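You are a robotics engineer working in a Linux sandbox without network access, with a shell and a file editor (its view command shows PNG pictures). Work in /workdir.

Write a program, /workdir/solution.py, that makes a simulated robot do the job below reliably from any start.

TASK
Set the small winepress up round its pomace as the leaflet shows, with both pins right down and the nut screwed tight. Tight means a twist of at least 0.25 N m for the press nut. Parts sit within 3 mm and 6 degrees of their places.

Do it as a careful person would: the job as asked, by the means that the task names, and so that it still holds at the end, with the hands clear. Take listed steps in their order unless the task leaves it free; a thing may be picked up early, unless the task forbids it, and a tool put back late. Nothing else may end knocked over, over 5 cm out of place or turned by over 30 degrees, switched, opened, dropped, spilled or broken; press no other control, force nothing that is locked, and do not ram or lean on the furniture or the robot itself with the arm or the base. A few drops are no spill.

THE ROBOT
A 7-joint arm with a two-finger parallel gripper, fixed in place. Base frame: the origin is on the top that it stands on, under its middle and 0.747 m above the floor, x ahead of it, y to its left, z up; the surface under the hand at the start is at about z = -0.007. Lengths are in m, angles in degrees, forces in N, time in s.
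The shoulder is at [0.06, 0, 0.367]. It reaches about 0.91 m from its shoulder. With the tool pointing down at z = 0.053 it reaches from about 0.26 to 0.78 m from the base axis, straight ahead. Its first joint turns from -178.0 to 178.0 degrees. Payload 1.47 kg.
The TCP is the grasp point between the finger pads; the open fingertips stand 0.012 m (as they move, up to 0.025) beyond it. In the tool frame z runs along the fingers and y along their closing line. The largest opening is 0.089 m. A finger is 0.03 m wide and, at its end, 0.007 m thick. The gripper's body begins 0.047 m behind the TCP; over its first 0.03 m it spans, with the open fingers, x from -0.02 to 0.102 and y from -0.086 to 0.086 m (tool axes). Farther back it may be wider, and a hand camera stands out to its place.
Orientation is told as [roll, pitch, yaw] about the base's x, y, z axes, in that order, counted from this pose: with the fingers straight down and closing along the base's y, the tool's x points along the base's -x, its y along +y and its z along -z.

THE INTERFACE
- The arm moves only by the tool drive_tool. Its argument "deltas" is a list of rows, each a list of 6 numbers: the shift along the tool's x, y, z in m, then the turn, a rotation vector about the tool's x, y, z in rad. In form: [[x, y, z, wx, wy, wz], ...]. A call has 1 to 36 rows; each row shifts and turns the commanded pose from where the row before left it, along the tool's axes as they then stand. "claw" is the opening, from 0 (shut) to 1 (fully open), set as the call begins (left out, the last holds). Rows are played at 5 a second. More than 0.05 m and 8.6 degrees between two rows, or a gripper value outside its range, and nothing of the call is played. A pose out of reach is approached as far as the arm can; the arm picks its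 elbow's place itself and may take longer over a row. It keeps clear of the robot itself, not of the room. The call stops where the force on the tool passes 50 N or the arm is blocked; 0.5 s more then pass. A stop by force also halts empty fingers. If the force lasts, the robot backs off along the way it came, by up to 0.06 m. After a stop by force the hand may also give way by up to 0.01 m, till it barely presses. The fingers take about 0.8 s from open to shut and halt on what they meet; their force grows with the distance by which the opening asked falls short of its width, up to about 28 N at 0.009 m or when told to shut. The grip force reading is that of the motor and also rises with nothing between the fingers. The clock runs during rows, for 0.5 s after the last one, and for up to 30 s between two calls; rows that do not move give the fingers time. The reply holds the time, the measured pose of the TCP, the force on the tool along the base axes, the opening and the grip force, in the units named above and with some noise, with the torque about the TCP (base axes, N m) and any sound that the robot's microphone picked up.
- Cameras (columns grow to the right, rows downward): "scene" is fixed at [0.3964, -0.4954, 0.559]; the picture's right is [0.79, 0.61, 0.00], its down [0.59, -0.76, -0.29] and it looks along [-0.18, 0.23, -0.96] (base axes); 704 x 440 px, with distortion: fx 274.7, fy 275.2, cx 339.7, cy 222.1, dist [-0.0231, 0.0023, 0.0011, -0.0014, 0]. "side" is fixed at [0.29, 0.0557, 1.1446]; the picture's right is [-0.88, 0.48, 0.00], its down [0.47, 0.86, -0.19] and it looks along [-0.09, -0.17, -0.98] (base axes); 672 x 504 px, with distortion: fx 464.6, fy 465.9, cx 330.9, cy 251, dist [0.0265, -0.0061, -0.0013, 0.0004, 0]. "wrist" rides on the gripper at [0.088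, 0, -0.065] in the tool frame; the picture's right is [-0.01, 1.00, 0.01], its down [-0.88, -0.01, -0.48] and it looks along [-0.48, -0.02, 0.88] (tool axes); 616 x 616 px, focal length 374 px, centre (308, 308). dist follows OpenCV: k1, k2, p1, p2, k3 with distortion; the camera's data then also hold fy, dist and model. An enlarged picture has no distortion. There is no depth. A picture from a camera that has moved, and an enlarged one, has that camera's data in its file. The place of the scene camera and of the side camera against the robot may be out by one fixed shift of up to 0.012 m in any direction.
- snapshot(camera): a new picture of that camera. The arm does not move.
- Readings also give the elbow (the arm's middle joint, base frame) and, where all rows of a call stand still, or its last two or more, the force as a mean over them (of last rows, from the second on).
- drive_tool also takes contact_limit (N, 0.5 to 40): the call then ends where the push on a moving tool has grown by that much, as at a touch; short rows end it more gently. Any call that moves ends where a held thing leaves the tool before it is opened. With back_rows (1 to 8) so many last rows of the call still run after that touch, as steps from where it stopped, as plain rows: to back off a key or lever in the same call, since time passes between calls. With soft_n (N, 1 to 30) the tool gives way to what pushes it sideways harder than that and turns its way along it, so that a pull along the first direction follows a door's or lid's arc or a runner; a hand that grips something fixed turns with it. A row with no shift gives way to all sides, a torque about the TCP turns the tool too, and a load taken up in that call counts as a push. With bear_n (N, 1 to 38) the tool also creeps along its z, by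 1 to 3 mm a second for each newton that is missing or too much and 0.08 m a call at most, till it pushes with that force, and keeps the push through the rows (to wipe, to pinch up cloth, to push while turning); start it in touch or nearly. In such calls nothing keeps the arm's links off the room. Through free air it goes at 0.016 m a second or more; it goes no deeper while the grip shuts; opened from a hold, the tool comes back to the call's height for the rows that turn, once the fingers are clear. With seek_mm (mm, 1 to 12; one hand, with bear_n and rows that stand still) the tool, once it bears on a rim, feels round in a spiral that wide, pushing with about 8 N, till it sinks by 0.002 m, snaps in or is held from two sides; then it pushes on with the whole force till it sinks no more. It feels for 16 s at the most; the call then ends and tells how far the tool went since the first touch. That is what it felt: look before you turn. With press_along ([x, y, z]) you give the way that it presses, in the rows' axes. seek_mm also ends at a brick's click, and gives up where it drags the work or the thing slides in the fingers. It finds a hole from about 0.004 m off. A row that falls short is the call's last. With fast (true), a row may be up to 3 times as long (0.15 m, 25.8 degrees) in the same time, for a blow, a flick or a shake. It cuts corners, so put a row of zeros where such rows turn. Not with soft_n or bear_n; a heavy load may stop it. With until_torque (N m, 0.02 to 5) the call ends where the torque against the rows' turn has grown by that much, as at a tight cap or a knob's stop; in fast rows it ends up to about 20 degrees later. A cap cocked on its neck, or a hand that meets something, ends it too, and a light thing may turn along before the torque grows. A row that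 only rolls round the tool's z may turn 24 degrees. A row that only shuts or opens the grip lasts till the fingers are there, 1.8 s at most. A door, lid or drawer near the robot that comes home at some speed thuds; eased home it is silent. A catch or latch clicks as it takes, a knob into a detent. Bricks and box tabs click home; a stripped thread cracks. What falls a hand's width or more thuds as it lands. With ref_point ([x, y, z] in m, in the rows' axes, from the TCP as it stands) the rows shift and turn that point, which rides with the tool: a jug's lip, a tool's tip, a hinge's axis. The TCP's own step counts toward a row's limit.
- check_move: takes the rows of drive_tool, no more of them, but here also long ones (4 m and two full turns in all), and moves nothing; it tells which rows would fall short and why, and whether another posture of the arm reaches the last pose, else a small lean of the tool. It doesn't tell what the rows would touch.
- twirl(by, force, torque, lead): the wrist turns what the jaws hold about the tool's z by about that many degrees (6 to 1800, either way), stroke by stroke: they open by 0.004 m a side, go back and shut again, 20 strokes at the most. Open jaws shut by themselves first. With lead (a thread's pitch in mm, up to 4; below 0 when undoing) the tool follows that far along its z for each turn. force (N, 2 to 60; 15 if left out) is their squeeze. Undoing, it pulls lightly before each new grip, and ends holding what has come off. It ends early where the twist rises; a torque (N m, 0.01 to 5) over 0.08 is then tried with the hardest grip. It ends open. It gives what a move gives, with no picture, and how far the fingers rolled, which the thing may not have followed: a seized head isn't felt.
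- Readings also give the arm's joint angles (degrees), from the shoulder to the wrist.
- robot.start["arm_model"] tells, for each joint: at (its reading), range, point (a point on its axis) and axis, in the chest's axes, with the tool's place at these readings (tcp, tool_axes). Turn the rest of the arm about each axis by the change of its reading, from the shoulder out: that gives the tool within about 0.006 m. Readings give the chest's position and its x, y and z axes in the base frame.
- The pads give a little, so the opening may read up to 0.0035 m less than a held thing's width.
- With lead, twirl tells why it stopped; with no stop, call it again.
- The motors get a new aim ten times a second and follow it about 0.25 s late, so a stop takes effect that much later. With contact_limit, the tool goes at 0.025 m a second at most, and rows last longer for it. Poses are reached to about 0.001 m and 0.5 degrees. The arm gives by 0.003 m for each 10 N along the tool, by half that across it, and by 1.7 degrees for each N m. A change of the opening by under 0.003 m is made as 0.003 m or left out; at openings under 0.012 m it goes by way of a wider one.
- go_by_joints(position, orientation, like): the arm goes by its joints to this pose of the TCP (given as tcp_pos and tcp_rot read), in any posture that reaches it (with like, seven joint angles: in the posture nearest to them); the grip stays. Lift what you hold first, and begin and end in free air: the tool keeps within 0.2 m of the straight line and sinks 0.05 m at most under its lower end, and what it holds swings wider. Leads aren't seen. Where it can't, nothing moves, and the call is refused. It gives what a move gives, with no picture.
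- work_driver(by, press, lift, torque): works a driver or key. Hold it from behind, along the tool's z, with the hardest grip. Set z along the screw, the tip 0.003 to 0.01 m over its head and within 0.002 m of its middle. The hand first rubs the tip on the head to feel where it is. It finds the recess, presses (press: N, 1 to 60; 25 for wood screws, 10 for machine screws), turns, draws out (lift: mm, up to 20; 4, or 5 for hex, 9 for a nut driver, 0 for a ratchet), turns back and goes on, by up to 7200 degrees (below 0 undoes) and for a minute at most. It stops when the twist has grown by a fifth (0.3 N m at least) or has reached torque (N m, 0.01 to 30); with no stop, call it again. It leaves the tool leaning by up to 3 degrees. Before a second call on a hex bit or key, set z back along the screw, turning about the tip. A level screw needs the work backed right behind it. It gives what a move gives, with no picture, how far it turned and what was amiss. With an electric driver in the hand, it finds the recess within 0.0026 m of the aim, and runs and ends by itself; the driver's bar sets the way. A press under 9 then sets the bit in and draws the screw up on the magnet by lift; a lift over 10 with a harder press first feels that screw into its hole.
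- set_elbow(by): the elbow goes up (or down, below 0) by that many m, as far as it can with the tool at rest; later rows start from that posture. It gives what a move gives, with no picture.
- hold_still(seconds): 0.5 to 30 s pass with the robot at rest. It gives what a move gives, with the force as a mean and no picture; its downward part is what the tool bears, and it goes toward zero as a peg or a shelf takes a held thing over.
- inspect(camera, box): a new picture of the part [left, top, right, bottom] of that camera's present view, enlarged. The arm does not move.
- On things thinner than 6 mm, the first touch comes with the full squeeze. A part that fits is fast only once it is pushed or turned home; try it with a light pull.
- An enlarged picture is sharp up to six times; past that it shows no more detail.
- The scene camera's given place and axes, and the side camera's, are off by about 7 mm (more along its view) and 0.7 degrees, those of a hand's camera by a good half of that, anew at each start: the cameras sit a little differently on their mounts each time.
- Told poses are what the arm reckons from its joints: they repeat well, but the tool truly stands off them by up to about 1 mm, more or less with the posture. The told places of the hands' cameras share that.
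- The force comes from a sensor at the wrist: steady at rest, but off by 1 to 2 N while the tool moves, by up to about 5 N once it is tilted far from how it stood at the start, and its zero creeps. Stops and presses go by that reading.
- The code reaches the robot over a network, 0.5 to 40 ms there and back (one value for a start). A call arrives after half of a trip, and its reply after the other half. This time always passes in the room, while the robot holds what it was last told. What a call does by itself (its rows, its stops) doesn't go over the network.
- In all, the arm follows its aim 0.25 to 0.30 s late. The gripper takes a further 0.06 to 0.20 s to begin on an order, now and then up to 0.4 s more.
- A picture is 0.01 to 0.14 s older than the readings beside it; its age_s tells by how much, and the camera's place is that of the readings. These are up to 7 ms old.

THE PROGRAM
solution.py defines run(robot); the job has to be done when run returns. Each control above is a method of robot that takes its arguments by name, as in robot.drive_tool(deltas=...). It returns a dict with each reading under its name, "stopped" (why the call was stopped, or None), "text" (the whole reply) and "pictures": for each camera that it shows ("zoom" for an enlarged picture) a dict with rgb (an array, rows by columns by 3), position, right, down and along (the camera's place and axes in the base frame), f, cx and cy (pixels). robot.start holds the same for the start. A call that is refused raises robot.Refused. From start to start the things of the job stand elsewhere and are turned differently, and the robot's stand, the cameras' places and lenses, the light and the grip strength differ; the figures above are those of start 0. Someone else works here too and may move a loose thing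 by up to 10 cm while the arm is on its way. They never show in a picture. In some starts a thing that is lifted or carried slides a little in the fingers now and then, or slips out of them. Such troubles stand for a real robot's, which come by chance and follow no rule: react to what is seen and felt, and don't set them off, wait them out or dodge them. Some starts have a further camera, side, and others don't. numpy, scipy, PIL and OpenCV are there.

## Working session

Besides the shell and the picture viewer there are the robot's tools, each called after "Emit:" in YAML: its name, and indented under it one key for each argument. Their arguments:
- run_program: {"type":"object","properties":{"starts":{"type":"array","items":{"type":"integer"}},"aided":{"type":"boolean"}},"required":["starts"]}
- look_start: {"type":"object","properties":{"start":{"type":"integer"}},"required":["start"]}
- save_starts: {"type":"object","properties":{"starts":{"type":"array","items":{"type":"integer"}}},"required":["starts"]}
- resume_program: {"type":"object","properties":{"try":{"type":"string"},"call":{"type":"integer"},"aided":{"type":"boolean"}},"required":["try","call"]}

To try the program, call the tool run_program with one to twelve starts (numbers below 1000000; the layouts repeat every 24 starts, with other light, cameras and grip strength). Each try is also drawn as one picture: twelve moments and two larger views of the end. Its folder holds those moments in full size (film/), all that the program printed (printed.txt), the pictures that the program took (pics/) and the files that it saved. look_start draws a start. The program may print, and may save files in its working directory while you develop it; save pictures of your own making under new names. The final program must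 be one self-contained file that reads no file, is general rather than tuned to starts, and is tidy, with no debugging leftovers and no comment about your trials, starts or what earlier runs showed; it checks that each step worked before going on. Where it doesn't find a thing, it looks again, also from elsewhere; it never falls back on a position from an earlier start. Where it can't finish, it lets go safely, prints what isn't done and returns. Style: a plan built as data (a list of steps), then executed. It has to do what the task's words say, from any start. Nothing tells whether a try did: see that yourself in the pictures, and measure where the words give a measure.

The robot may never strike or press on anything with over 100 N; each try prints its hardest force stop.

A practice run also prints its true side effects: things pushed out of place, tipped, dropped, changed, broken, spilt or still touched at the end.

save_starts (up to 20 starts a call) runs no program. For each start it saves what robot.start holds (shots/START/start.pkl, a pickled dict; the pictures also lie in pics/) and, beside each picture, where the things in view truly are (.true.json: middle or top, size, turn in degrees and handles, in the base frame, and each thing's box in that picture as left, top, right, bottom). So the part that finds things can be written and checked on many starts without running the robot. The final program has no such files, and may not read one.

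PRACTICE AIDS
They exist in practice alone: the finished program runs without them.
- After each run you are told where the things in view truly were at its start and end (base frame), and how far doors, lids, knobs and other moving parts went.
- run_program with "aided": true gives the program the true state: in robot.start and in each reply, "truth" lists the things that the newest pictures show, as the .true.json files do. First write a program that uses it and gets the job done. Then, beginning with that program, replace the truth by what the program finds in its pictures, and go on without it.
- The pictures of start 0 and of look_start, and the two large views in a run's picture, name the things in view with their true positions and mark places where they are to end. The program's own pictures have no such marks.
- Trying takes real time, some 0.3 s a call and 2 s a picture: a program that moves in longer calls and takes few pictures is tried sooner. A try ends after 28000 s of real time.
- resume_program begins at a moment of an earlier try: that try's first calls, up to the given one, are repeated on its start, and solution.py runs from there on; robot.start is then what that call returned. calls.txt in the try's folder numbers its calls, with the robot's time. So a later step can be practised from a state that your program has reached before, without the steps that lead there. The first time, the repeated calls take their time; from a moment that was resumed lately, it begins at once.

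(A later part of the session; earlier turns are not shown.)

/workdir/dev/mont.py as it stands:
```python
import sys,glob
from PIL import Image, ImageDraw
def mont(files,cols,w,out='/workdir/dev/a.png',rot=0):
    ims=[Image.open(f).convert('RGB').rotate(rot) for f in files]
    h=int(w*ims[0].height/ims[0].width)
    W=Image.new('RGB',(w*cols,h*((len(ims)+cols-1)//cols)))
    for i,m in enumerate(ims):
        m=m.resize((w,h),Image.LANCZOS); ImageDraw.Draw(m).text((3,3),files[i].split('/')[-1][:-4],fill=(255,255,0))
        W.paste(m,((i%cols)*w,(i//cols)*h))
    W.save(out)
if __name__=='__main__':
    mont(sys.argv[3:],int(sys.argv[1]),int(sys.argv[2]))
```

Emit:
run_program:
  starts: [0,1,2,3]
  aided: true

```text
start 0: the program ran to its end; ended at 37 s after 24 calls; force stops 0; side effects: none; picture: runs/010_start0/film.png
truly, at the start (base frame, m): press base middle [0.287, -0.289, 0.102], turned -113.0 degrees; cage half middle [0.396, -0.005, 0.048], turned -97.0 degrees; cage half middle [0.296, -0.518, 0.048], turned 80.0 degrees; locking pin middle [0.208, -0.658, 0.058], turned -140.0 degrees; locking pin middle [0.241, -0.696, 0.058], turned -141.0 degrees; half-moon board middle [0.278, -0.067, 0.016], turned -95.0 degrees; press block middle [0.509, 0.072, 0.01], turned 16.0 degrees; half-moon board middle [0.26, 0.059, 0.016], turned 158.0 degrees; press block middle [0.301, 0.266, 0.01], turned 32.0 degrees; pressure plate middle [-0.004, -0.359, 0.007], turned 171.0 degrees; press nut middle [0.056, -0.479, 0.008], turned -6.0 degrees; pin block middle [0.225, -0.678, 0.013], turned -50.0 degrees; leaflet middle [0.519, -0.356, 0.126], turned -95.0 degrees
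truly, at the end (base frame, m): press base middle [0.287, -0.289, 0.102], turned -113.0 degrees; cage half middle [0.396, -0.005, 0.048], turned -97.0 degrees; cage half middle [0.296, -0.518, 0.048], turned 80.0 degrees; locking pin middle [0.208, -0.658, 0.058], turned -140.0 degrees; locking pin middle [0.241, -0.696, 0.058], turned -141.0 degrees; half-moon board middle [0.278, -0.067, 0.016], turned -95.0 degrees; press block middle [0.509, 0.072, 0.01], turned 16.0 degrees; half-moon board middle [0.26, 0.059, 0.016], turned 158.0 degrees; press block middle [0.301, 0.266, 0.01], turned 32.0 degrees; pressure plate middle [-0.004, -0.359, 0.007], turned 171.0 degrees; press nut middle [0.056, -0.479, 0.008], turned -6.0 degrees; leaflet middle [0.519, -0.356, 0.126], turned -95.0 degrees
survey 5.6 [-80.2, -23.8, -6.1, 121.7, -4.2, 54.9, 3.1] None
survey 7.8 [-64.0, -23.9, 8.9, 121.7, 5.3, 55.2, -3.9] None
survey 9.9 [-45.7, -26.1, 22.0, 121.7, 14.3, 56.3, -10.9] None
survey 12.1 [-25.8, -29.5, 32.9, 121.0, 23.3, 59.0, -17.4] None
survey 14.2 [-5.7, -35.4, 42.0, 120.0, 34.1, 63.6, -25.0] None
survey 16.3 [26.3, -37.3, 43.4, 119.9, 36.8, 64.8, -26.9] None
base 22.5 [-55.1, -41.8, 2.4, 164.4, 3.6, 29.7, -3.0] None
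base 27.4 [-90.7, -26.1, 34.1, 139.3, 15.8, 63.7, 121.0] None
base 30.6 [-73.8, -22.8, 19.1, 139.5, 8.0, 62.3, 37.9] None
base 33.7 [-58.7, -21.4, 5.2, 139.5, 2.1, 62.0, -46.9] None
base 36.9 [-44.1, -21.8, -8.1, 139.6, -3.5, 61.9, -132.1] None

start 1: the program ran to its end; ended at 40 s after 24 calls; force stops 0; side effects: none; picture: runs/010_start1/film.png
truly, at the start (base frame, m): press base middle [0.38, -0.044, 0.103], turned -49.0 degrees; cage half middle [0.306, 0.253, 0.049], turned -43.0 degrees; cage half middle [0.703, -0.083, 0.049], turned 19.0 degrees; locking pin middle [0.738, -0.253, 0.059], turned -25.0 degrees; locking pin middle [0.761, -0.209, 0.059], turned -3.0 degrees; half-moon board middle [0.209, 0.114, 0.017], turned -138.0 degrees; press block middle [0.249, 0.408, 0.011], turned -70.0 degrees; half-moon board middle [0.155, 0.204, 0.017], turned -51.0 degrees; press block middle [0.023, 0.433, 0.011], turned -114.0 degrees; pressure plate middle [0.505, -0.168, 0.008], turned -61.0 degrees; press nut middle [0.581, -0.379, 0.009], turned -39.0 degrees; leaflet middle [0.553, 0.26, 0.127], turned -56.0 degrees
truly, at the end (base frame, m): press base middle [0.38, -0.044, 0.103], turned -49.0 degrees; cage half middle [0.306, 0.253, 0.049], turned -43.0 degrees; cage half middle [0.703, -0.083, 0.049], turned 19.0 degrees; locking pin middle [0.738, -0.253, 0.059], turned -25.0 degrees; locking pin middle [0.761, -0.209, 0.059], turned -3.0 degrees; half-moon board middle [0.209, 0.114, 0.017], turned -138.0 degrees; press block middle [0.249, 0.408, 0.011], turned -70.0 degrees; half-moon board middle [0.155, 0.204, 0.017], turned -51.0 degrees; press block middle [0.023, 0.433, 0.011], turned -114.0 degrees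; pressure plate middle [0.505, -0.168, 0.008], turned -61.0 degrees; press nut middle [0.581, -0.379, 0.009], turned -39.0 degrees; leaflet middle [0.553, 0.26, 0.127], turned -56.0 degrees
survey 8.9 [-47.8, -29.0, -31.0, 121.0, -22.0, 58.3, 16.5] None
survey 11.3 [-29.3, -25.5, -18.6, 121.6, -12.5, 55.9, 9.5] None
survey 13.5 [-11.3, -24.0, -5.2, 122.0, -3.6, 54.7, 2.9] None
survey 15.9 [6.7, -24.0, 8.5, 121.8, 4.7, 55.1, -3.6] None
survey 18.1 [25.1, -25.7, 21.5, 121.5, 13.8, 56.3, -10.1] None
survey 20.3 [44.3, -29.4, 33.1, 121.0, 22.9, 58.7, -17.0] None
base 24.9 [-12.3, -55.4, 3.2, 170.4, 4.6, 37.0, -3.4] None
base 29.9 [-36.8, -33.5, 23.9, 145.9, 13.9, 65.9, 122.2] None
base 33.1 [-17.5, -30.7, 7.0, 146.4, 4.0, 64.1, 41.3] None
base 36.3 [0.9, -30.8, -9.3, 146.3, -5.2, 64.3, -40.5] None
base 39.5 [19.7, -33.7, -25.7, 145.7, -15.2, 66.3, -121.5] None

start 2: the program ran to its end; ended at 40 s after 24 calls; force stops 0; side effects: none; picture: runs/010_start2/film.png
truly, at the start (base frame, m): press base middle [0.342, -0.197, 0.104], turned -78.0 degrees; cage half middle [0.414, 0.146, 0.05], turned 158.0 degrees; cage half middle [0.444, -0.43, 0.05], turned 86.0 degrees; locking pin middle [0.308, -0.58, 0.059], turned -67.0 degrees; locking pin middle [0.354, -0.56, 0.059], turned -51.0 degrees; half-moon board middle [0.277, -0.002, 0.017], turned -161.0 degrees; press block middle [0.316, 0.286, 0.012], turned -61.0 degrees; half-moon board middle [0.101, -0.456, 0.017], turned 44.0 degrees; press block middle [0.438, 0.289, 0.012], turned -118.0 degrees; pressure plate middle [0.317, -0.427, 0.009], turned -109.0 degrees; press nut middle [0.472, 0.04, 0.01], turned 8.0 degrees; leaflet middle [0.621, -0.255, 0.127], turned -92.0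 degrees
truly, at the end (base frame, m): press base middle [0.342, -0.197, 0.104], turned -78.0 degrees; cage half middle [0.414, 0.146, 0.05], turned 158.0 degrees; cage half middle [0.444, -0.43, 0.05], turned 86.0 degrees; locking pin middle [0.308, -0.58, 0.059], turned -67.0 degrees; locking pin middle [0.354, -0.56, 0.059], turned -51.0 degrees; half-moon board middle [0.277, -0.002, 0.017], turned -161.0 degrees; press block middle [0.316, 0.286, 0.012], turned -61.0 degrees; half-moon board middle [0.101, -0.456, 0.017], turned 44.0 degrees; press block middle [0.438, 0.289, 0.012], turned -118.0 degrees; pressure plate middle [0.317, -0.427, 0.009], turned -109.0 degrees; press nut middle [0.472, 0.04, 0.01], turned 8.0 degrees; leaflet middle [0.621, -0.255, 0.127], turned -92.0 degrees
survey 8.4 [-50.3, -28.1, -29.3, 121.1, -20.1, 58.0, 15.1] None
survey 10.6 [-31.8, -24.8, -16.8, 121.3, -10.9, 56.1, 8.2] None
survey 12.7 [-13.6, -23.7, -3.5, 121.6, -1.9, 55.3, 1.7] None
survey 14.9 [4.6, -24.3, 10.0, 121.7, 6.2, 55.4, -4.7] None
survey 17.1 [23.2, -26.2, 22.6, 121.2, 15.3, 56.8, -11.5] None
survey 19.3 [41.2, -30.8, 34.8, 120.8, 25.8, 59.6, -19.3] None
base 25.4 [-22.3, -49.8, -16.4, 166.7, -21.8, 35.5, 15.0] None
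base 30.3 [-47.1, -26.5, 9.6, 143.0, 4.7, 63.2, 130.8] None
base 33.5 [-30.6, -26.0, -5.4, 142.9, -2.6, 63.1, 47.1] None
base 36.7 [-13.9, -27.9, -20.2, 142.9, -10.6, 63.8, -35.6] None
base 39.9 [4.2, -32.5, -35.8, 142.3, -20.1, 66.4, -117.4] None

start 3: the program ran to its end; ended at 37 s after 24 calls; force stops 0; side effects: none; picture: runs/010_start3/film.png
truly, at the start (base frame, m): press base middle [0.323, -0.071, 0.101], turned -100.0 degrees; cage half middle [0.448, 0.159, 0.047], turned -110.0 degrees; cage half middle [0.353, -0.277, 0.047], turned -154.0 degrees; locking pin middle [0.398, -0.442, 0.056], turned -104.0 degrees; locking pin middle [0.445, -0.432, 0.056], turned -97.0 degrees; half-moon board middle [0.292, 0.187, 0.014], turned -138.0 degrees; press block middle [0.503, 0.448, 0.009], turned -86.0 degrees; half-moon board middle [0.168, -0.414, 0.014], turned -171.0 degrees; press block middle [0.334, 0.311, 0.009], turned 170.0 degrees; pressure plate middle [0.081, -0.214, 0.006], turned 61.0 degrees; press nut middle [0.122, 0.268, 0.007], turned 97.0 degrees; apple juice bottle middle [0.665, 0.427, 0.147], turned -138.0 degrees
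truly, at the end (base frame, m): press base middle [0.323, -0.071, 0.101], turned -100.0 degrees; cage half middle [0.448, 0.159, 0.047], turned -110.0 degrees; cage half middle [0.353, -0.277, 0.047], turned -154.0 degrees; locking pin middle [0.398, -0.442, 0.056], turned -104.0 degrees; locking pin middle [0.445, -0.432, 0.056], turned -97.0 degrees; half-moon board middle [0.292, 0.187, 0.014], turned -138.0 degrees; press block middle [0.503, 0.448, 0.009], turned -86.0 degrees; half-moon board middle [0.168, -0.414, 0.014], turned -171.0 degrees; press block middle [0.334, 0.311, 0.009], turned 170.0 degrees; pressure plate middle [0.081, -0.214, 0.006], turned 61.0 degrees; press nut middle [0.122, 0.268, 0.007], turned 97.0 degrees; leaflet middle [0.662, -0.093, 0.124], turned -81.0 degrees
survey 7.8 [56.9, -26.7, 23.8, 121.5, 15.7, 56.6, -11.7] None
survey 10.0 [38.0, -24.2, 11.1, 121.6, 7.2, 55.3, -5.4] None
survey 12.2 [21.7, -23.8, -3.8, 121.9, -2.1, 54.7, 1.4] None
survey 14.4 [2.6, -24.9, -16.6, 121.8, -10.0, 55.5, 7.6] None
survey 16.6 [-15.3, -27.9, -29.3, 121.1, -20.0, 57.7, 15.0] None
survey 18.8 [-35.1, -33.0, -39.4, 120.4, -30.1, 61.5, 22.4] None
base 22.6 [-3.3, -78.4, -12.7, 176.7, -19.4, 54.1, 14.1] None
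base 27.6 [-23.0, -43.5, 6.5, 154.2, 4.9, 69.5, 130.1] None
base 30.8 [-1.3, -44.4, -11.8, 154.3, -8.7, 69.7, 53.7] None
base 34.0 [21.2, -50.6, -29.7, 153.4, -23.4, 74.5, -21.8] None
base 37.1 [42.5, -63.2, -43.4, 151.3, -37.8, 85.2, -96.5] None
```

```bash
cd /workdir; ls runs; python3 dev/mont.py 4 400 $(ls -d runs/*start0 | tail -1)/pics/*wrist.png
```

```text
003_start2
004_start2
005_start2
007_start2
008_start2
009_start2
010_start0
010_start1
010_start2
010_start3
```

View /workdir/dev/a.png

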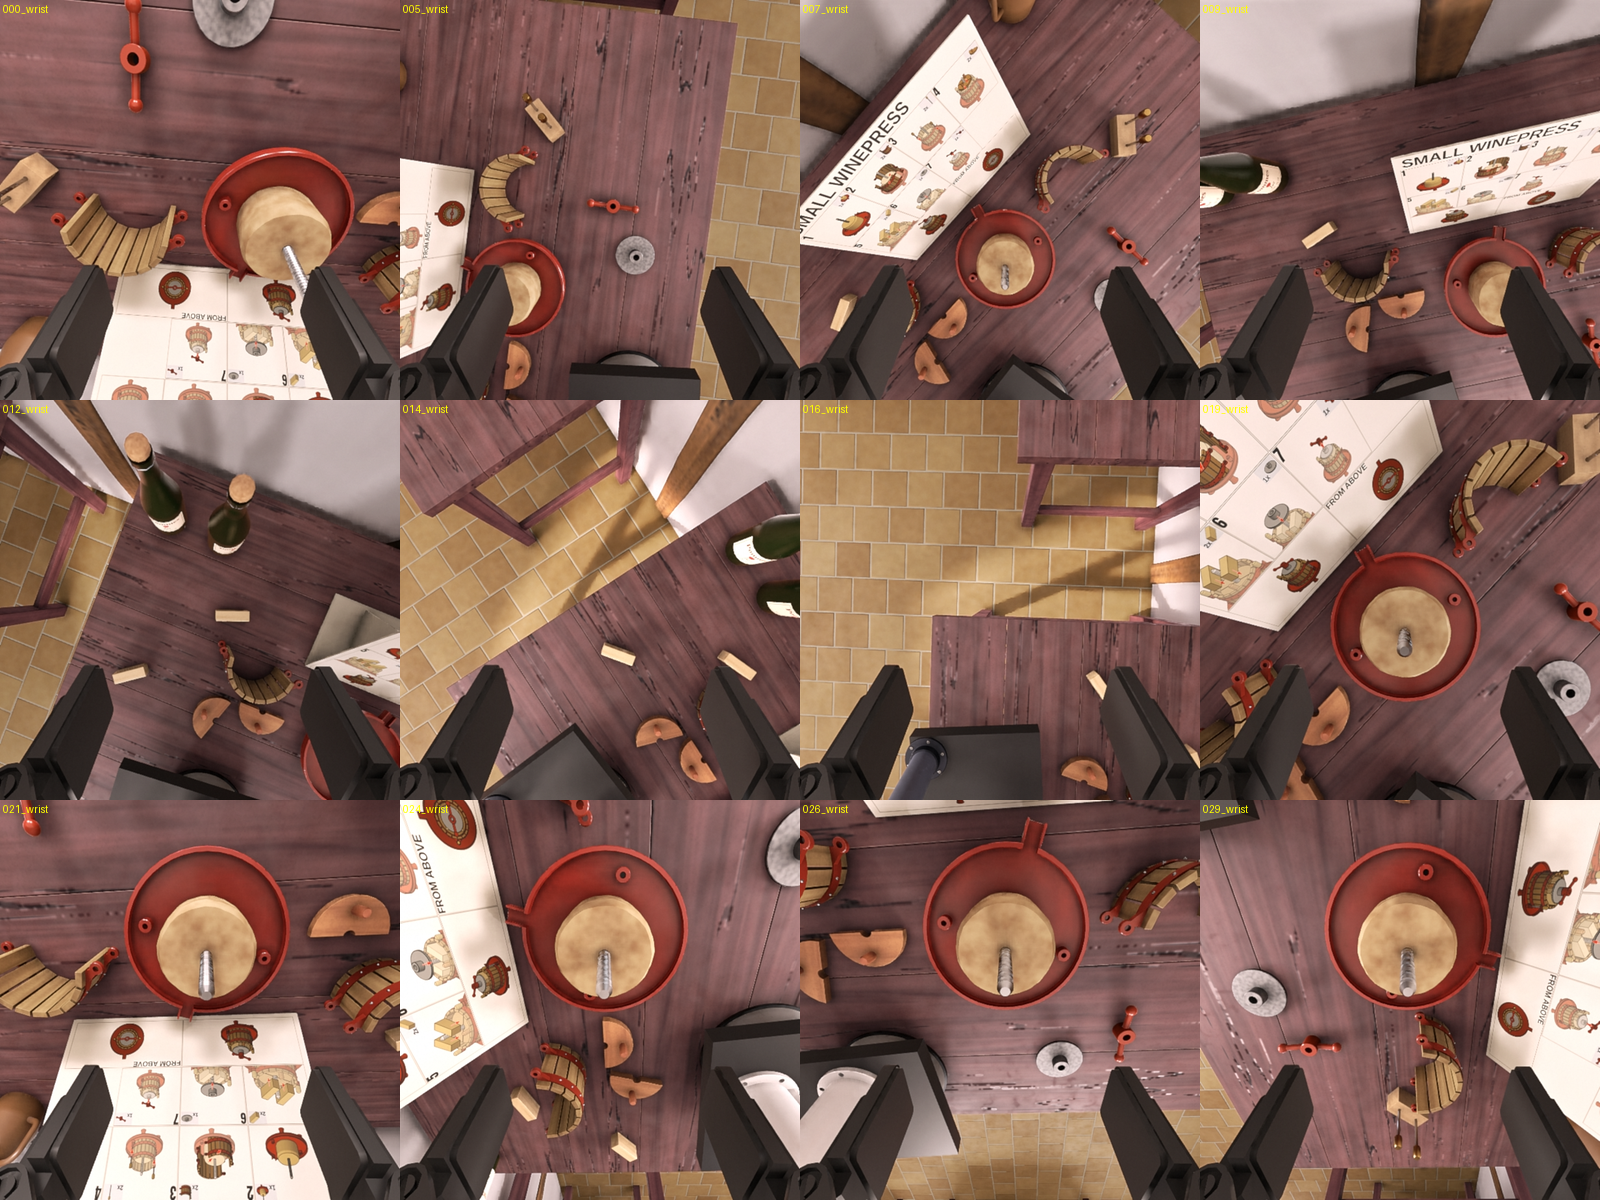

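```bash
cd /workdir; sed -i "/print(tag/d" dev/t5.py; cat src/a_geom.py src/b_models.py src/c_view.py src/e_arm.py dev/t5.py > solution.py
```

```text
(no output)
```

Emit:
run_program:
  starts: [4,5,6,7,8,9,10,11,12,13,14,15]
  aided: true

```text
start 4: the program ran to its end; ended at 39 s after 24 calls; force stops 0; side effects: none; picture: runs/011_start4/film.png
truly, at the start (base frame, m): press base middle [0.324, -0.03, 0.102], turned -80.0 degrees; cage half middle [0.439, 0.282, 0.048], turned -175.0 degrees; cage half middle [0.507, -0.361, 0.048], turned 15.0 degrees; locking pin middle [0.284, -0.393, 0.057], turned -140.0 degrees; locking pin middle [0.317, -0.433, 0.057], turned -95.0 degrees; half-moon board middle [0.158, 0.138, 0.015], turned -85.0 degrees; press block middle [0.3, 0.337, 0.01], turned -62.0 degrees; half-moon board middle [0.072, -0.255, 0.015], turned -167.0 degrees; press block middle [0.416, 0.392, 0.01], turned 179.0 degrees; pressure plate middle [0.257, -0.242, 0.007], turned -84.0 degrees; press nut middle [0.16, 0.265, 0.008], turned 38.0 degrees; leaflet middle [0.564, -0.071, 0.125], turned -92.0 degrees
truly, at the end (base frame, m): press base middle [0.324, -0.03, 0.102], turned -80.0 degrees; cage half middle [0.439, 0.282, 0.048], turned -175.0 degrees; cage half middle [0.507, -0.361, 0.048], turned 15.0 degrees; locking pin middle [0.284, -0.393, 0.057], turned -140.0 degrees; locking pin middle [0.317, -0.433, 0.057], turned -95.0 degrees; half-moon board middle [0.158, 0.138, 0.015], turned -85.0 degrees; press block middle [0.3, 0.337, 0.01], turned -62.0 degrees; half-moon board middle [0.072, -0.255, 0.015], turned -167.0 degrees; press block middle [0.416, 0.392, 0.01], turned 179.0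 degrees; pressure plate middle [0.257, -0.242, 0.007], turned -84.0 degrees; press nut middle [0.16, 0.265, 0.008], turned 38.0 degrees; leaflet middle [0.564, -0.071, 0.125], turned -92.0 degrees

start 5: the program ran to its end; ended at 40 s after 24 calls; force stops 0; side effects: none; picture: runs/011_start5/film.png
truly, at the start (base frame, m): press base middle [0.329, -0.22, 0.108], turned -77.0 degrees; cage half middle [0.389, 0.119, 0.054], turned 2.0 degrees; cage half middle [0.372, -0.474, 0.054], turned -61.0 degrees; locking pin middle [0.213, -0.663, 0.063], turned -82.0 degrees; locking pin middle [0.264, -0.658, 0.063], turned -53.0 degrees; half-moon board middle [0.352, -0.012, 0.021], turned 133.0 degrees; press block middle [0.172, 0.303, 0.016], turned -119.0 degrees; half-moon board middle [0.18, 0.112, 0.021], turned -133.0 degrees; press block middle [0.413, 0.253, 0.016], turned -139.0 degrees; pressure plate middle [0.018, -0.403, 0.013], turned -166.0 degrees; press nut middle [0.178, -0.523, 0.014], turned -120.0 degrees; leaflet middle [0.654, -0.199, 0.131], turned -81.0 degrees
truly, at the end (base frame, m): press base middle [0.329, -0.22, 0.108], turned -77.0 degrees; cage half middle [0.389, 0.119, 0.054], turned 2.0 degrees; cage half middle [0.372, -0.474, 0.054], turned -61.0 degrees; locking pin middle [0.213, -0.663, 0.063], turned -82.0 degrees; locking pin middle [0.264, -0.658, 0.063], turned -53.0 degrees; half-moon board middle [0.352, -0.012, 0.021], turned 133.0 degrees; press block middle [0.172, 0.303, 0.016], turned -119.0 degrees; half-moon board middle [0.18, 0.112, 0.021], turned -133.0 degrees; press block middle [0.413, 0.253, 0.016], turned -139.0 degrees; pressure plate middle [0.018, -0.403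, 0.013], turned -166.0 degrees; press nut middle [0.178, -0.523, 0.014], turned -120.0 degrees; leaflet middle [0.654, -0.199, 0.131], turned -81.0 degrees

start 6: the program ran to its end; ended at 38 s after 24 calls; force stops 0; side effects: none; picture: runs/011_start6/film.png
truly, at the start (base frame, m): press base middle [0.446, -0.095, 0.106], turned -48.0 degrees; cage half middle [0.327, 0.173, 0.052], turned -23.0 degrees; cage half middle [0.706, -0.156, 0.052], turned -52.0 degrees; locking pin middle [0.836, -0.289, 0.061], turned -39.0 degrees; locking pin middle [0.868, -0.25, 0.061], turned -39.0 degrees; half-moon board middle [0.213, 0.18, 0.019], turned -57.0 degrees; press block middle [0.444, 0.241, 0.014], turned -177.0 degrees; half-moon board middle [0.582, -0.438, 0.019], turned 76.0 degrees; press block middle [0.17, 0.309, 0.014], turned -176.0 degrees; pressure plate middle [0.506, -0.276, 0.011], turned 46.0 degrees; press nut middle [0.234, -0.003, 0.012], turned 111.0 degrees; apple juice bottle middle [0.467, 0.602, 0.152], turned -21.0 degrees
truly, at the end (base frame, m): press base middle [0.446, -0.095, 0.106], turned -48.0 degrees; cage half middle [0.327, 0.173, 0.052], turned -23.0 degrees; cage half middle [0.706, -0.156, 0.052], turned -52.0 degrees; locking pin middle [0.836, -0.289, 0.061], turned -39.0 degrees; locking pin middle [0.868, -0.25, 0.061], turned -39.0 degrees; half-moon board middle [0.213, 0.18, 0.019], turned -57.0 degrees; press block middle [0.444, 0.241, 0.014], turned -177.0 degrees; half-moon board middle [0.582, -0.438, 0.019], turned 76.0 degrees; press block middle [0.17, 0.309, 0.014], turned -176.0 degrees; pressure plate middle [0.506, -0.276, 0.011], turned 46.0 degrees; press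 nut middle [0.234, -0.003, 0.012], turned 111.0 degrees

start 7: the program ran to its end; ended at 39 s after 24 calls; force stops 0; side effects: none; picture: runs/011_start7/film.png
truly, at the start (base frame, m): press base middle [0.284, 0.018, 0.101], turned -68.0 degrees; cage half middle [0.352, 0.346, 0.047], turned -121.0 degrees; cage half middle [0.423, -0.265, 0.047], turned 112.0 degrees; locking pin middle [0.303, -0.436, 0.056], turned -99.0 degrees; locking pin middle [0.355, -0.446, 0.056], turned -135.0 degrees; half-moon board middle [0.26, -0.297, 0.014], turned 107.0 degrees; press block middle [0.053, 0.448, 0.009], turned -1.0 degrees; half-moon board middle [0.326, 0.19, 0.014], turned -178.0 degrees; press block middle [0.301, 0.517, 0.009], turned 63.0 degrees; pressure plate middle [0.121, -0.217, 0.006], turned -93.0 degrees; press nut middle [0.101, 0.297, 0.007], turned -96.0 degrees; leaflet middle [0.614, -0.035, 0.124], turned -85.0 degrees
truly, at the end (base frame, m): press base middle [0.284, 0.018, 0.101], turned -68.0 degrees; cage half middle [0.352, 0.346, 0.047], turned -121.0 degrees; cage half middle [0.423, -0.265, 0.047], turned 112.0 degrees; locking pin middle [0.303, -0.436, 0.056], turned -99.0 degrees; locking pin middle [0.355, -0.446, 0.056], turned -135.0 degrees; half-moon board middle [0.26, -0.297, 0.014], turned 107.0 degrees; press block middle [0.053, 0.448, 0.009], turned -1.0 degrees; half-moon board middle [0.326, 0.19, 0.014], turned -178.0 degrees; press block middle [0.301, 0.517, 0.009], turned 63.0 degrees; pressure plate middle [0.121, -0.217, 0.006], turned -93.0 degrees; press nut middle [0.101, 0.297, 0.007], turned -96.0 degrees; leaflet middle [0.614, -0.035, 0.124], turned -85.0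 degrees

start 8: the program ran to its end; ended at 41 s after 24 calls; force stops 0; side effects: none; picture: runs/011_start8/film.png
truly, at the start (base frame, m): press base middle [0.29, -0.138, 0.102], turned -85.0 degrees; cage half middle [0.449, 0.155, 0.048], turned 5.0 degrees; cage half middle [0.439, -0.447, 0.048], turned -15.0 degrees; locking pin middle [0.389, -0.553, 0.058], turned -93.0 degrees; locking pin middle [0.439, -0.564, 0.058], turned -58.0 degrees; half-moon board middle [0.286, -0.374, 0.016], turned 169.0 degrees; press block middle [0.332, 0.386, 0.01], turned -51.0 degrees; half-moon board middle [0.178, 0.207, 0.016], turned -139.0 degrees; press block middle [0.296, 0.191, 0.01], turned -40.0 degrees; pressure plate middle [0.1, -0.323, 0.007], turned -5.0 degrees; press nut middle [0.239, 0.085, 0.008], turned -111.0 degrees; leaflet middle [0.66, -0.129, 0.126], turned -88.0 degrees
truly, at the end (base frame, m): press base middle [0.29, -0.138, 0.102], turned -85.0 degrees; cage half middle [0.449, 0.155, 0.048], turned 5.0 degrees; cage half middle [0.439, -0.447, 0.048], turned -15.0 degrees; locking pin middle [0.389, -0.553, 0.058], turned -93.0 degrees; locking pin middle [0.439, -0.564, 0.058], turned -58.0 degrees; half-moon board middle [0.286, -0.374, 0.016], turned 169.0 degrees; press block middle [0.332, 0.386, 0.01], turned -51.0 degrees; half-moon board middle [0.178, 0.207, 0.016], turned -139.0 degrees; press block middle [0.296, 0.191, 0.01], turned -40.0 degrees; pressure plate middle [0.1, -0.323, 0.007], turned -5.0 degrees; press nut middle [0.239, 0.085, 0.008], turned -111.0 degrees; leaflet middle [0.66, -0.129, 0.126], turned -88.0 degrees

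start 9: the program ran to its end; ended at 37 s after 24 calls; force stops 0; side effects: none; picture: runs/011_start9/film.png
truly, at the start (base frame, m): press base middle [0.29, -0.355, 0.101], turned -92.0 degrees; cage half middle [0.355, -0.131, 0.047], turned -75.0 degrees; cage half middle [0.425, -0.592, 0.047], turned 84.0 degrees; locking pin middle [0.331, -0.779, 0.057], turned -83.0 degrees; locking pin middle [0.383, -0.779, 0.057], turned -142.0 degrees; half-moon board middle [0.227, -0.155, 0.015], turned -84.0 degrees; press block middle [0.313, 0.082, 0.009], turned -165.0 degrees; half-moon board middle [0.204, 0.013, 0.015], turned -40.0 degrees; press block middle [0.524, 0.125, 0.009], turned -11.0 degrees; pressure plate middle [0.198, -0.524, 0.006], turned -104.0 degrees; press nut middle [0.163, -0.697, 0.007], turned 135.0 degrees
truly, at the end (base frame, m): press base middle [0.29, -0.355, 0.101], turned -92.0 degrees; cage half middle [0.355, -0.131, 0.047], turned -75.0 degrees; cage half middle [0.425, -0.592, 0.047], turned 84.0 degrees; locking pin middle [0.331, -0.779, 0.057], turned -83.0 degrees; locking pin middle [0.383, -0.779, 0.057], turned -142.0 degrees; half-moon board middle [0.227, -0.155, 0.015], turned -84.0 degrees; press block middle [0.313, 0.082, 0.009], turned -165.0 degrees; half-moon board middle [0.204, 0.013, 0.015], turned -40.0 degrees; press block middle [0.524, 0.125, 0.009], turned -11.0 degrees; pressure plate middle [0.198, -0.524, 0.006], turned -104.0 degrees; press nut middle [0.163, -0.697, 0.007], turned 135.0 degrees; leaflet middle [0.605, -0.409, 0.125], turned -86.0 degrees

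start 10: the program ran to its end; ended at 38 s after 24 calls; force stops 0; side effects: none; picture: runs/011_start10/film.png
truly, at the start (base frame, m): press base middle [0.442, 0.058, 0.106], turned -27.0 degrees; cage half middle [0.315, 0.279, 0.052], turned 13.0 degrees; cage half middle [0.692, -0.067, 0.052], turned 106.0 degrees; locking pin middle [0.843, -0.169, 0.061], turned -39.0 degrees; locking pin middle [0.844, -0.122, 0.061], turned -2.0 degrees; half-moon board middle [0.197, 0.027, 0.019], turned -52.0 degrees; press block middle [0.178, 0.338, 0.014], turned 163.0 degrees; half-moon board middle [0.027, 0.266, 0.019], turned -140.0 degrees; press block middle [0.153, 0.469, 0.014], turned 44.0 degrees; pressure plate middle [0.53, -0.131, 0.011], turned 128.0 degrees; press nut middle [0.497, -0.299, 0.012], turned 29.0 degrees; leaflet middle [0.629, 0.346, 0.13], turned -41.0 degrees
truly, at the end (base frame, m): press base middle [0.442, 0.058, 0.106], turned -27.0 degrees; cage half middle [0.315, 0.279, 0.052], turned 13.0 degrees; cage half middle [0.692, -0.067, 0.052], turned 106.0 degrees; locking pin middle [0.843, -0.169, 0.061], turned -39.0 degrees; locking pin middle [0.844, -0.122, 0.061], turned -2.0 degrees; half-moon board middle [0.197, 0.027, 0.019], turned -52.0 degrees; press block middle [0.178, 0.338, 0.014], turned 163.0 degrees; half-moon board middle [0.027, 0.266, 0.019], turned -140.0 degrees; press block middle [0.153, 0.469, 0.014], turned 44.0 degrees; pressure plate middle [0.53, -0.131, 0.011], turned 128.0 degrees; press nut middle [0.497, -0.299, 0.012], turned 29.0 degrees; leaflet middle [0.629, 0.346, 0.13], turned -41.0 degrees

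start 11: the program ran to its end; ended at 38 s after 24 calls; force stops 0; side effects: none; picture: runs/011_start11/film.png
truly, at the start (base frame, m): press base middle [0.349, -0.293, 0.099], turned -87.0 degrees; cage half middle [0.496, 0.052, 0.045], turned 26.0 degrees; cage half middle [0.399, -0.552, 0.045], turned -154.0 degrees; locking pin middle [0.336, -0.723, 0.055], turned -74.0 degrees; locking pin middle [0.386, -0.711, 0.055], turned -108.0 degrees; half-moon board middle [0.339, -0.029, 0.013], turned -65.0 degrees; press block middle [0.453, 0.174, 0.007], turned -42.0 degrees; half-moon board middle [0.225, -0.5, 0.013], turned -102.0 degrees; press block middle [0.269, 0.132, 0.007], turned 39.0 degrees; pressure plate middle [0.098, -0.474, 0.004], turned -112.0 degrees; press nut middle [0.118, -0.212, 0.005], turned -106.0 degrees
truly, at the end (base frame, m): press base middle [0.349, -0.293, 0.099], turned -87.0 degrees; cage half middle [0.496, 0.052, 0.045], turned 26.0 degrees; cage half middle [0.399, -0.552, 0.045], turned -154.0 degrees; locking pin middle [0.336, -0.723, 0.055], turned -74.0 degrees; locking pin middle [0.386, -0.711, 0.055], turned -108.0 degrees; half-moon board middle [0.339, -0.029, 0.013], turned -65.0 degrees; press block middle [0.453, 0.174, 0.007], turned -42.0 degrees; half-moon board middle [0.225, -0.5, 0.013], turned -102.0 degrees; press block middle [0.269, 0.132, 0.007], turned 39.0 degrees; pressure plate middle [0.098, -0.474, 0.004], turned -112.0 degrees; press nut middle [0.118, -0.212, 0.005], turned -106.0 degrees; leaflet middle [0.636, -0.266, 0.123], turned -84.0 degrees

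start 12: the program ran to its end; ended at 38 s after 24 calls; force stops 0; side effects: none; picture: runs/011_start12/film.png
truly, at the start (base frame, m): press base middle [0.336, -0.359, 0.104], turned -84.0 degrees; cage half middle [0.448, 0.01, 0.05], turned -80.0 degrees; cage half middle [0.393, -0.566, 0.05], turned -100.0 degrees; locking pin middle [0.415, -0.723, 0.06], turned -88.0 degrees; locking pin middle [0.467, -0.721, 0.06], turned -39.0 degrees; half-moon board middle [0.214, -0.137, 0.018], turned 156.0 degrees; press block middle [0.366, -0.128, 0.012], turned -92.0 degrees; half-moon board middle [0.183, -0.691, 0.018], turned 150.0 degrees; press block middle [0.295, 0.074, 0.012], turned -5.0 degrees; pressure plate middle [0.096, -0.534, 0.009], turned -112.0 degrees; press nut middle [0.238, 0.019, 0.01], turned 89.0 degrees
truly, at the end (base frame, m): press base middle [0.336, -0.359, 0.104], turned -84.0 degrees; cage half middle [0.448, 0.01, 0.05], turned -80.0 degrees; cage half middle [0.393, -0.566, 0.05], turned -100.0 degrees; locking pin middle [0.415, -0.723, 0.06], turned -88.0 degrees; locking pin middle [0.467, -0.721, 0.06], turned -39.0 degrees; half-moon board middle [0.214, -0.137, 0.018], turned 156.0 degrees; press block middle [0.366, -0.128, 0.012], turned -92.0 degrees; half-moon board middle [0.183, -0.691, 0.018], turned 150.0 degrees; press block middle [0.295, 0.074, 0.012], turned -5.0 degrees; pressure plate middle [0.096, -0.534, 0.009], turned -112.0 degrees; press nut middle [0.238, 0.019, 0.01], turned 89.0 degrees; leaflet middle [0.6, -0.361, 0.128], turned -85.0 degrees

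start 13: the program ran to its end; ended at 40 s after 24 calls; force stops 0; side effects: none; picture: runs/011_start13/film.png
truly, at the start (base frame, m): press base middle [0.254, -0.118, 0.104], turned -95.0 degrees; cage half middle [0.416, 0.147, 0.05], turned -92.0 degrees; cage half middle [0.388, -0.374, 0.05], turned 87.0 degrees; locking pin middle [0.253, -0.53, 0.06], turned -69.0 degrees; locking pin middle [0.299, -0.51, 0.06], turned -73.0 degrees; half-moon board middle [-0.01, -0.501, 0.018], turned -82.0 degrees; press block middle [0.194, 0.225, 0.012], turned -172.0 degrees; half-moon board middle [0.446, 0.371, 0.018], turned 79.0 degrees; press block middle [0.217, 0.33, 0.012], turned 178.0 degrees; pressure plate middle [0.165, -0.287, 0.009], turned -77.0 degrees; press nut middle [0.221, 0.105, 0.01], turned -23.0 degrees; leaflet middle [0.632, -0.177, 0.128], turned -83.0 degrees
truly, at the end (base frame, m): press base middle [0.254, -0.118, 0.104], turned -95.0 degrees; cage half middle [0.416, 0.147, 0.05], turned -92.0 degrees; cage half middle [0.388, -0.374, 0.05], turned 87.0 degrees; locking pin middle [0.253, -0.53, 0.06], turned -69.0 degrees; locking pin middle [0.299, -0.51, 0.06], turned -73.0 degrees; half-moon board middle [-0.01, -0.501, 0.018], turned -82.0 degrees; press block middle [0.194, 0.225, 0.012], turned -172.0 degrees; half-moon board middle [0.446, 0.371, 0.018], turned 79.0 degrees; press block middle [0.217, 0.33, 0.012], turned 178.0 degrees; pressure plate middle [0.165, -0.287, 0.009], turned -77.0 degrees; press nut middle [0.221, 0.105, 0.01], turned -23.0 degrees

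start 14: the program ran to its end; ended at 40 s after 24 calls; force stops 0; side effects: none; picture: runs/011_start14/film.png
truly, at the start (base frame, m): press base middle [0.316, -0.363, 0.099], turned -93.0 degrees; cage half middle [0.401, -0.043, 0.045], turned 164.0 degrees; cage half middle [0.411, -0.577, 0.045], turned 103.0 degrees; locking pin middle [0.326, -0.796, 0.055], turned -61.0 degrees; locking pin middle [0.372, -0.771, 0.055], turned -22.0 degrees; half-moon board middle [0.09, -0.231, 0.013], turned -52.0 degrees; press block middle [0.511, 0.06, 0.007], turned -43.0 degrees; half-moon board middle [0.308, 0.189, 0.013], turned 120.0 degrees; press block middle [0.326, 0.058, 0.007], turned -82.0 degrees; pressure plate middle [0.238, -0.606, 0.004], turned 92.0 degrees; press nut middle [0.075, -0.626, 0.005], turned -90.0 degrees; leaflet middle [0.614, -0.353, 0.123], turned -95.0 degrees; apple juice bottle middle [0.634, 0.114, 0.145], turned -121.0 degrees
truly, at the end (base frame, m): press base middle [0.316, -0.363, 0.099], turned -93.0 degrees; cage half middle [0.401, -0.043, 0.045], turned 164.0 degrees; cage half middle [0.411, -0.577, 0.045], turned 103.0 degrees; locking pin middle [0.326, -0.796, 0.055], turned -61.0 degrees; locking pin middle [0.372, -0.771, 0.055], turned -22.0 degrees; half-moon board middle [0.09, -0.231, 0.013], turned -52.0 degrees; press block middle [0.511, 0.06, 0.007], turned -43.0 degrees; half-moon board middle [0.308, 0.189, 0.013], turned 120.0 degrees; press block middle [0.326, 0.058, 0.007], turned -82.0 degrees; pressure plate middle [0.238, -0.606, 0.004], turned 92.0 degrees; press nut middle [0.075, -0.626, 0.005], turned -90.0 degrees; leaflet middle [0.614, -0.353, 0.123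], turned -95.0 degrees

start 15: the program ran to its end; ended at 39 s after 24 calls; force stops 0; side effects: none; picture: runs/011_start15/film.png
truly, at the start (base frame, m): press base middle [0.295, -0.074, 0.102], turned -76.0 degrees; cage half middle [0.351, 0.192, 0.048], turned -89.0 degrees; cage half middle [0.335, -0.312, 0.048], turned 92.0 degrees; locking pin middle [0.39, -0.513, 0.058], turned -73.0 degrees; locking pin middle [0.438, -0.499, 0.058], turned -71.0 degrees; half-moon board middle [0.262, 0.116, 0.016], turned -91.0 degrees; press block middle [0.272, 0.413, 0.01], turned -8.0 degrees; half-moon board middle [0.111, -0.433, 0.016], turned -159.0 degrees; press block middle [0.487, 0.335, 0.01], turned -164.0 degrees; pressure plate middle [0.223, -0.259, 0.007], turned -36.0 degrees; press nut middle [0.142, 0.258, 0.008], turned 79.0 degrees; leaflet middle [0.554, -0.145, 0.126], turned -98.0 degrees; pin block middle [0.415, -0.506, 0.013], turned 17.0 degrees
truly, at the end (base frame, m): press base middle [0.295, -0.074, 0.102], turned -76.0 degrees; cage half middle [0.351, 0.192, 0.048], turned -89.0 degrees; cage half middle [0.335, -0.312, 0.048], turned 92.0 degrees; locking pin middle [0.39, -0.513, 0.058], turned -73.0 degrees; locking pin middle [0.438, -0.499, 0.058], turned -71.0 degrees; half-moon board middle [0.262, 0.116, 0.016], turned -91.0 degrees; press block middle [0.272, 0.413, 0.01], turned -8.0 degrees; half-moon board middle [0.111, -0.433, 0.016], turned -159.0 degrees; press block middle [0.487, 0.335, 0.01], turned -164.0 degrees; pressure plate middle [0.223, -0.259, 0.007], turned -36.0 degrees; press nut middle [0.142, 0.258, 0.008], turned 79.0 degrees; leaflet middle [0.554, -0.145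, 0.126], turned -98.0 degrees
```

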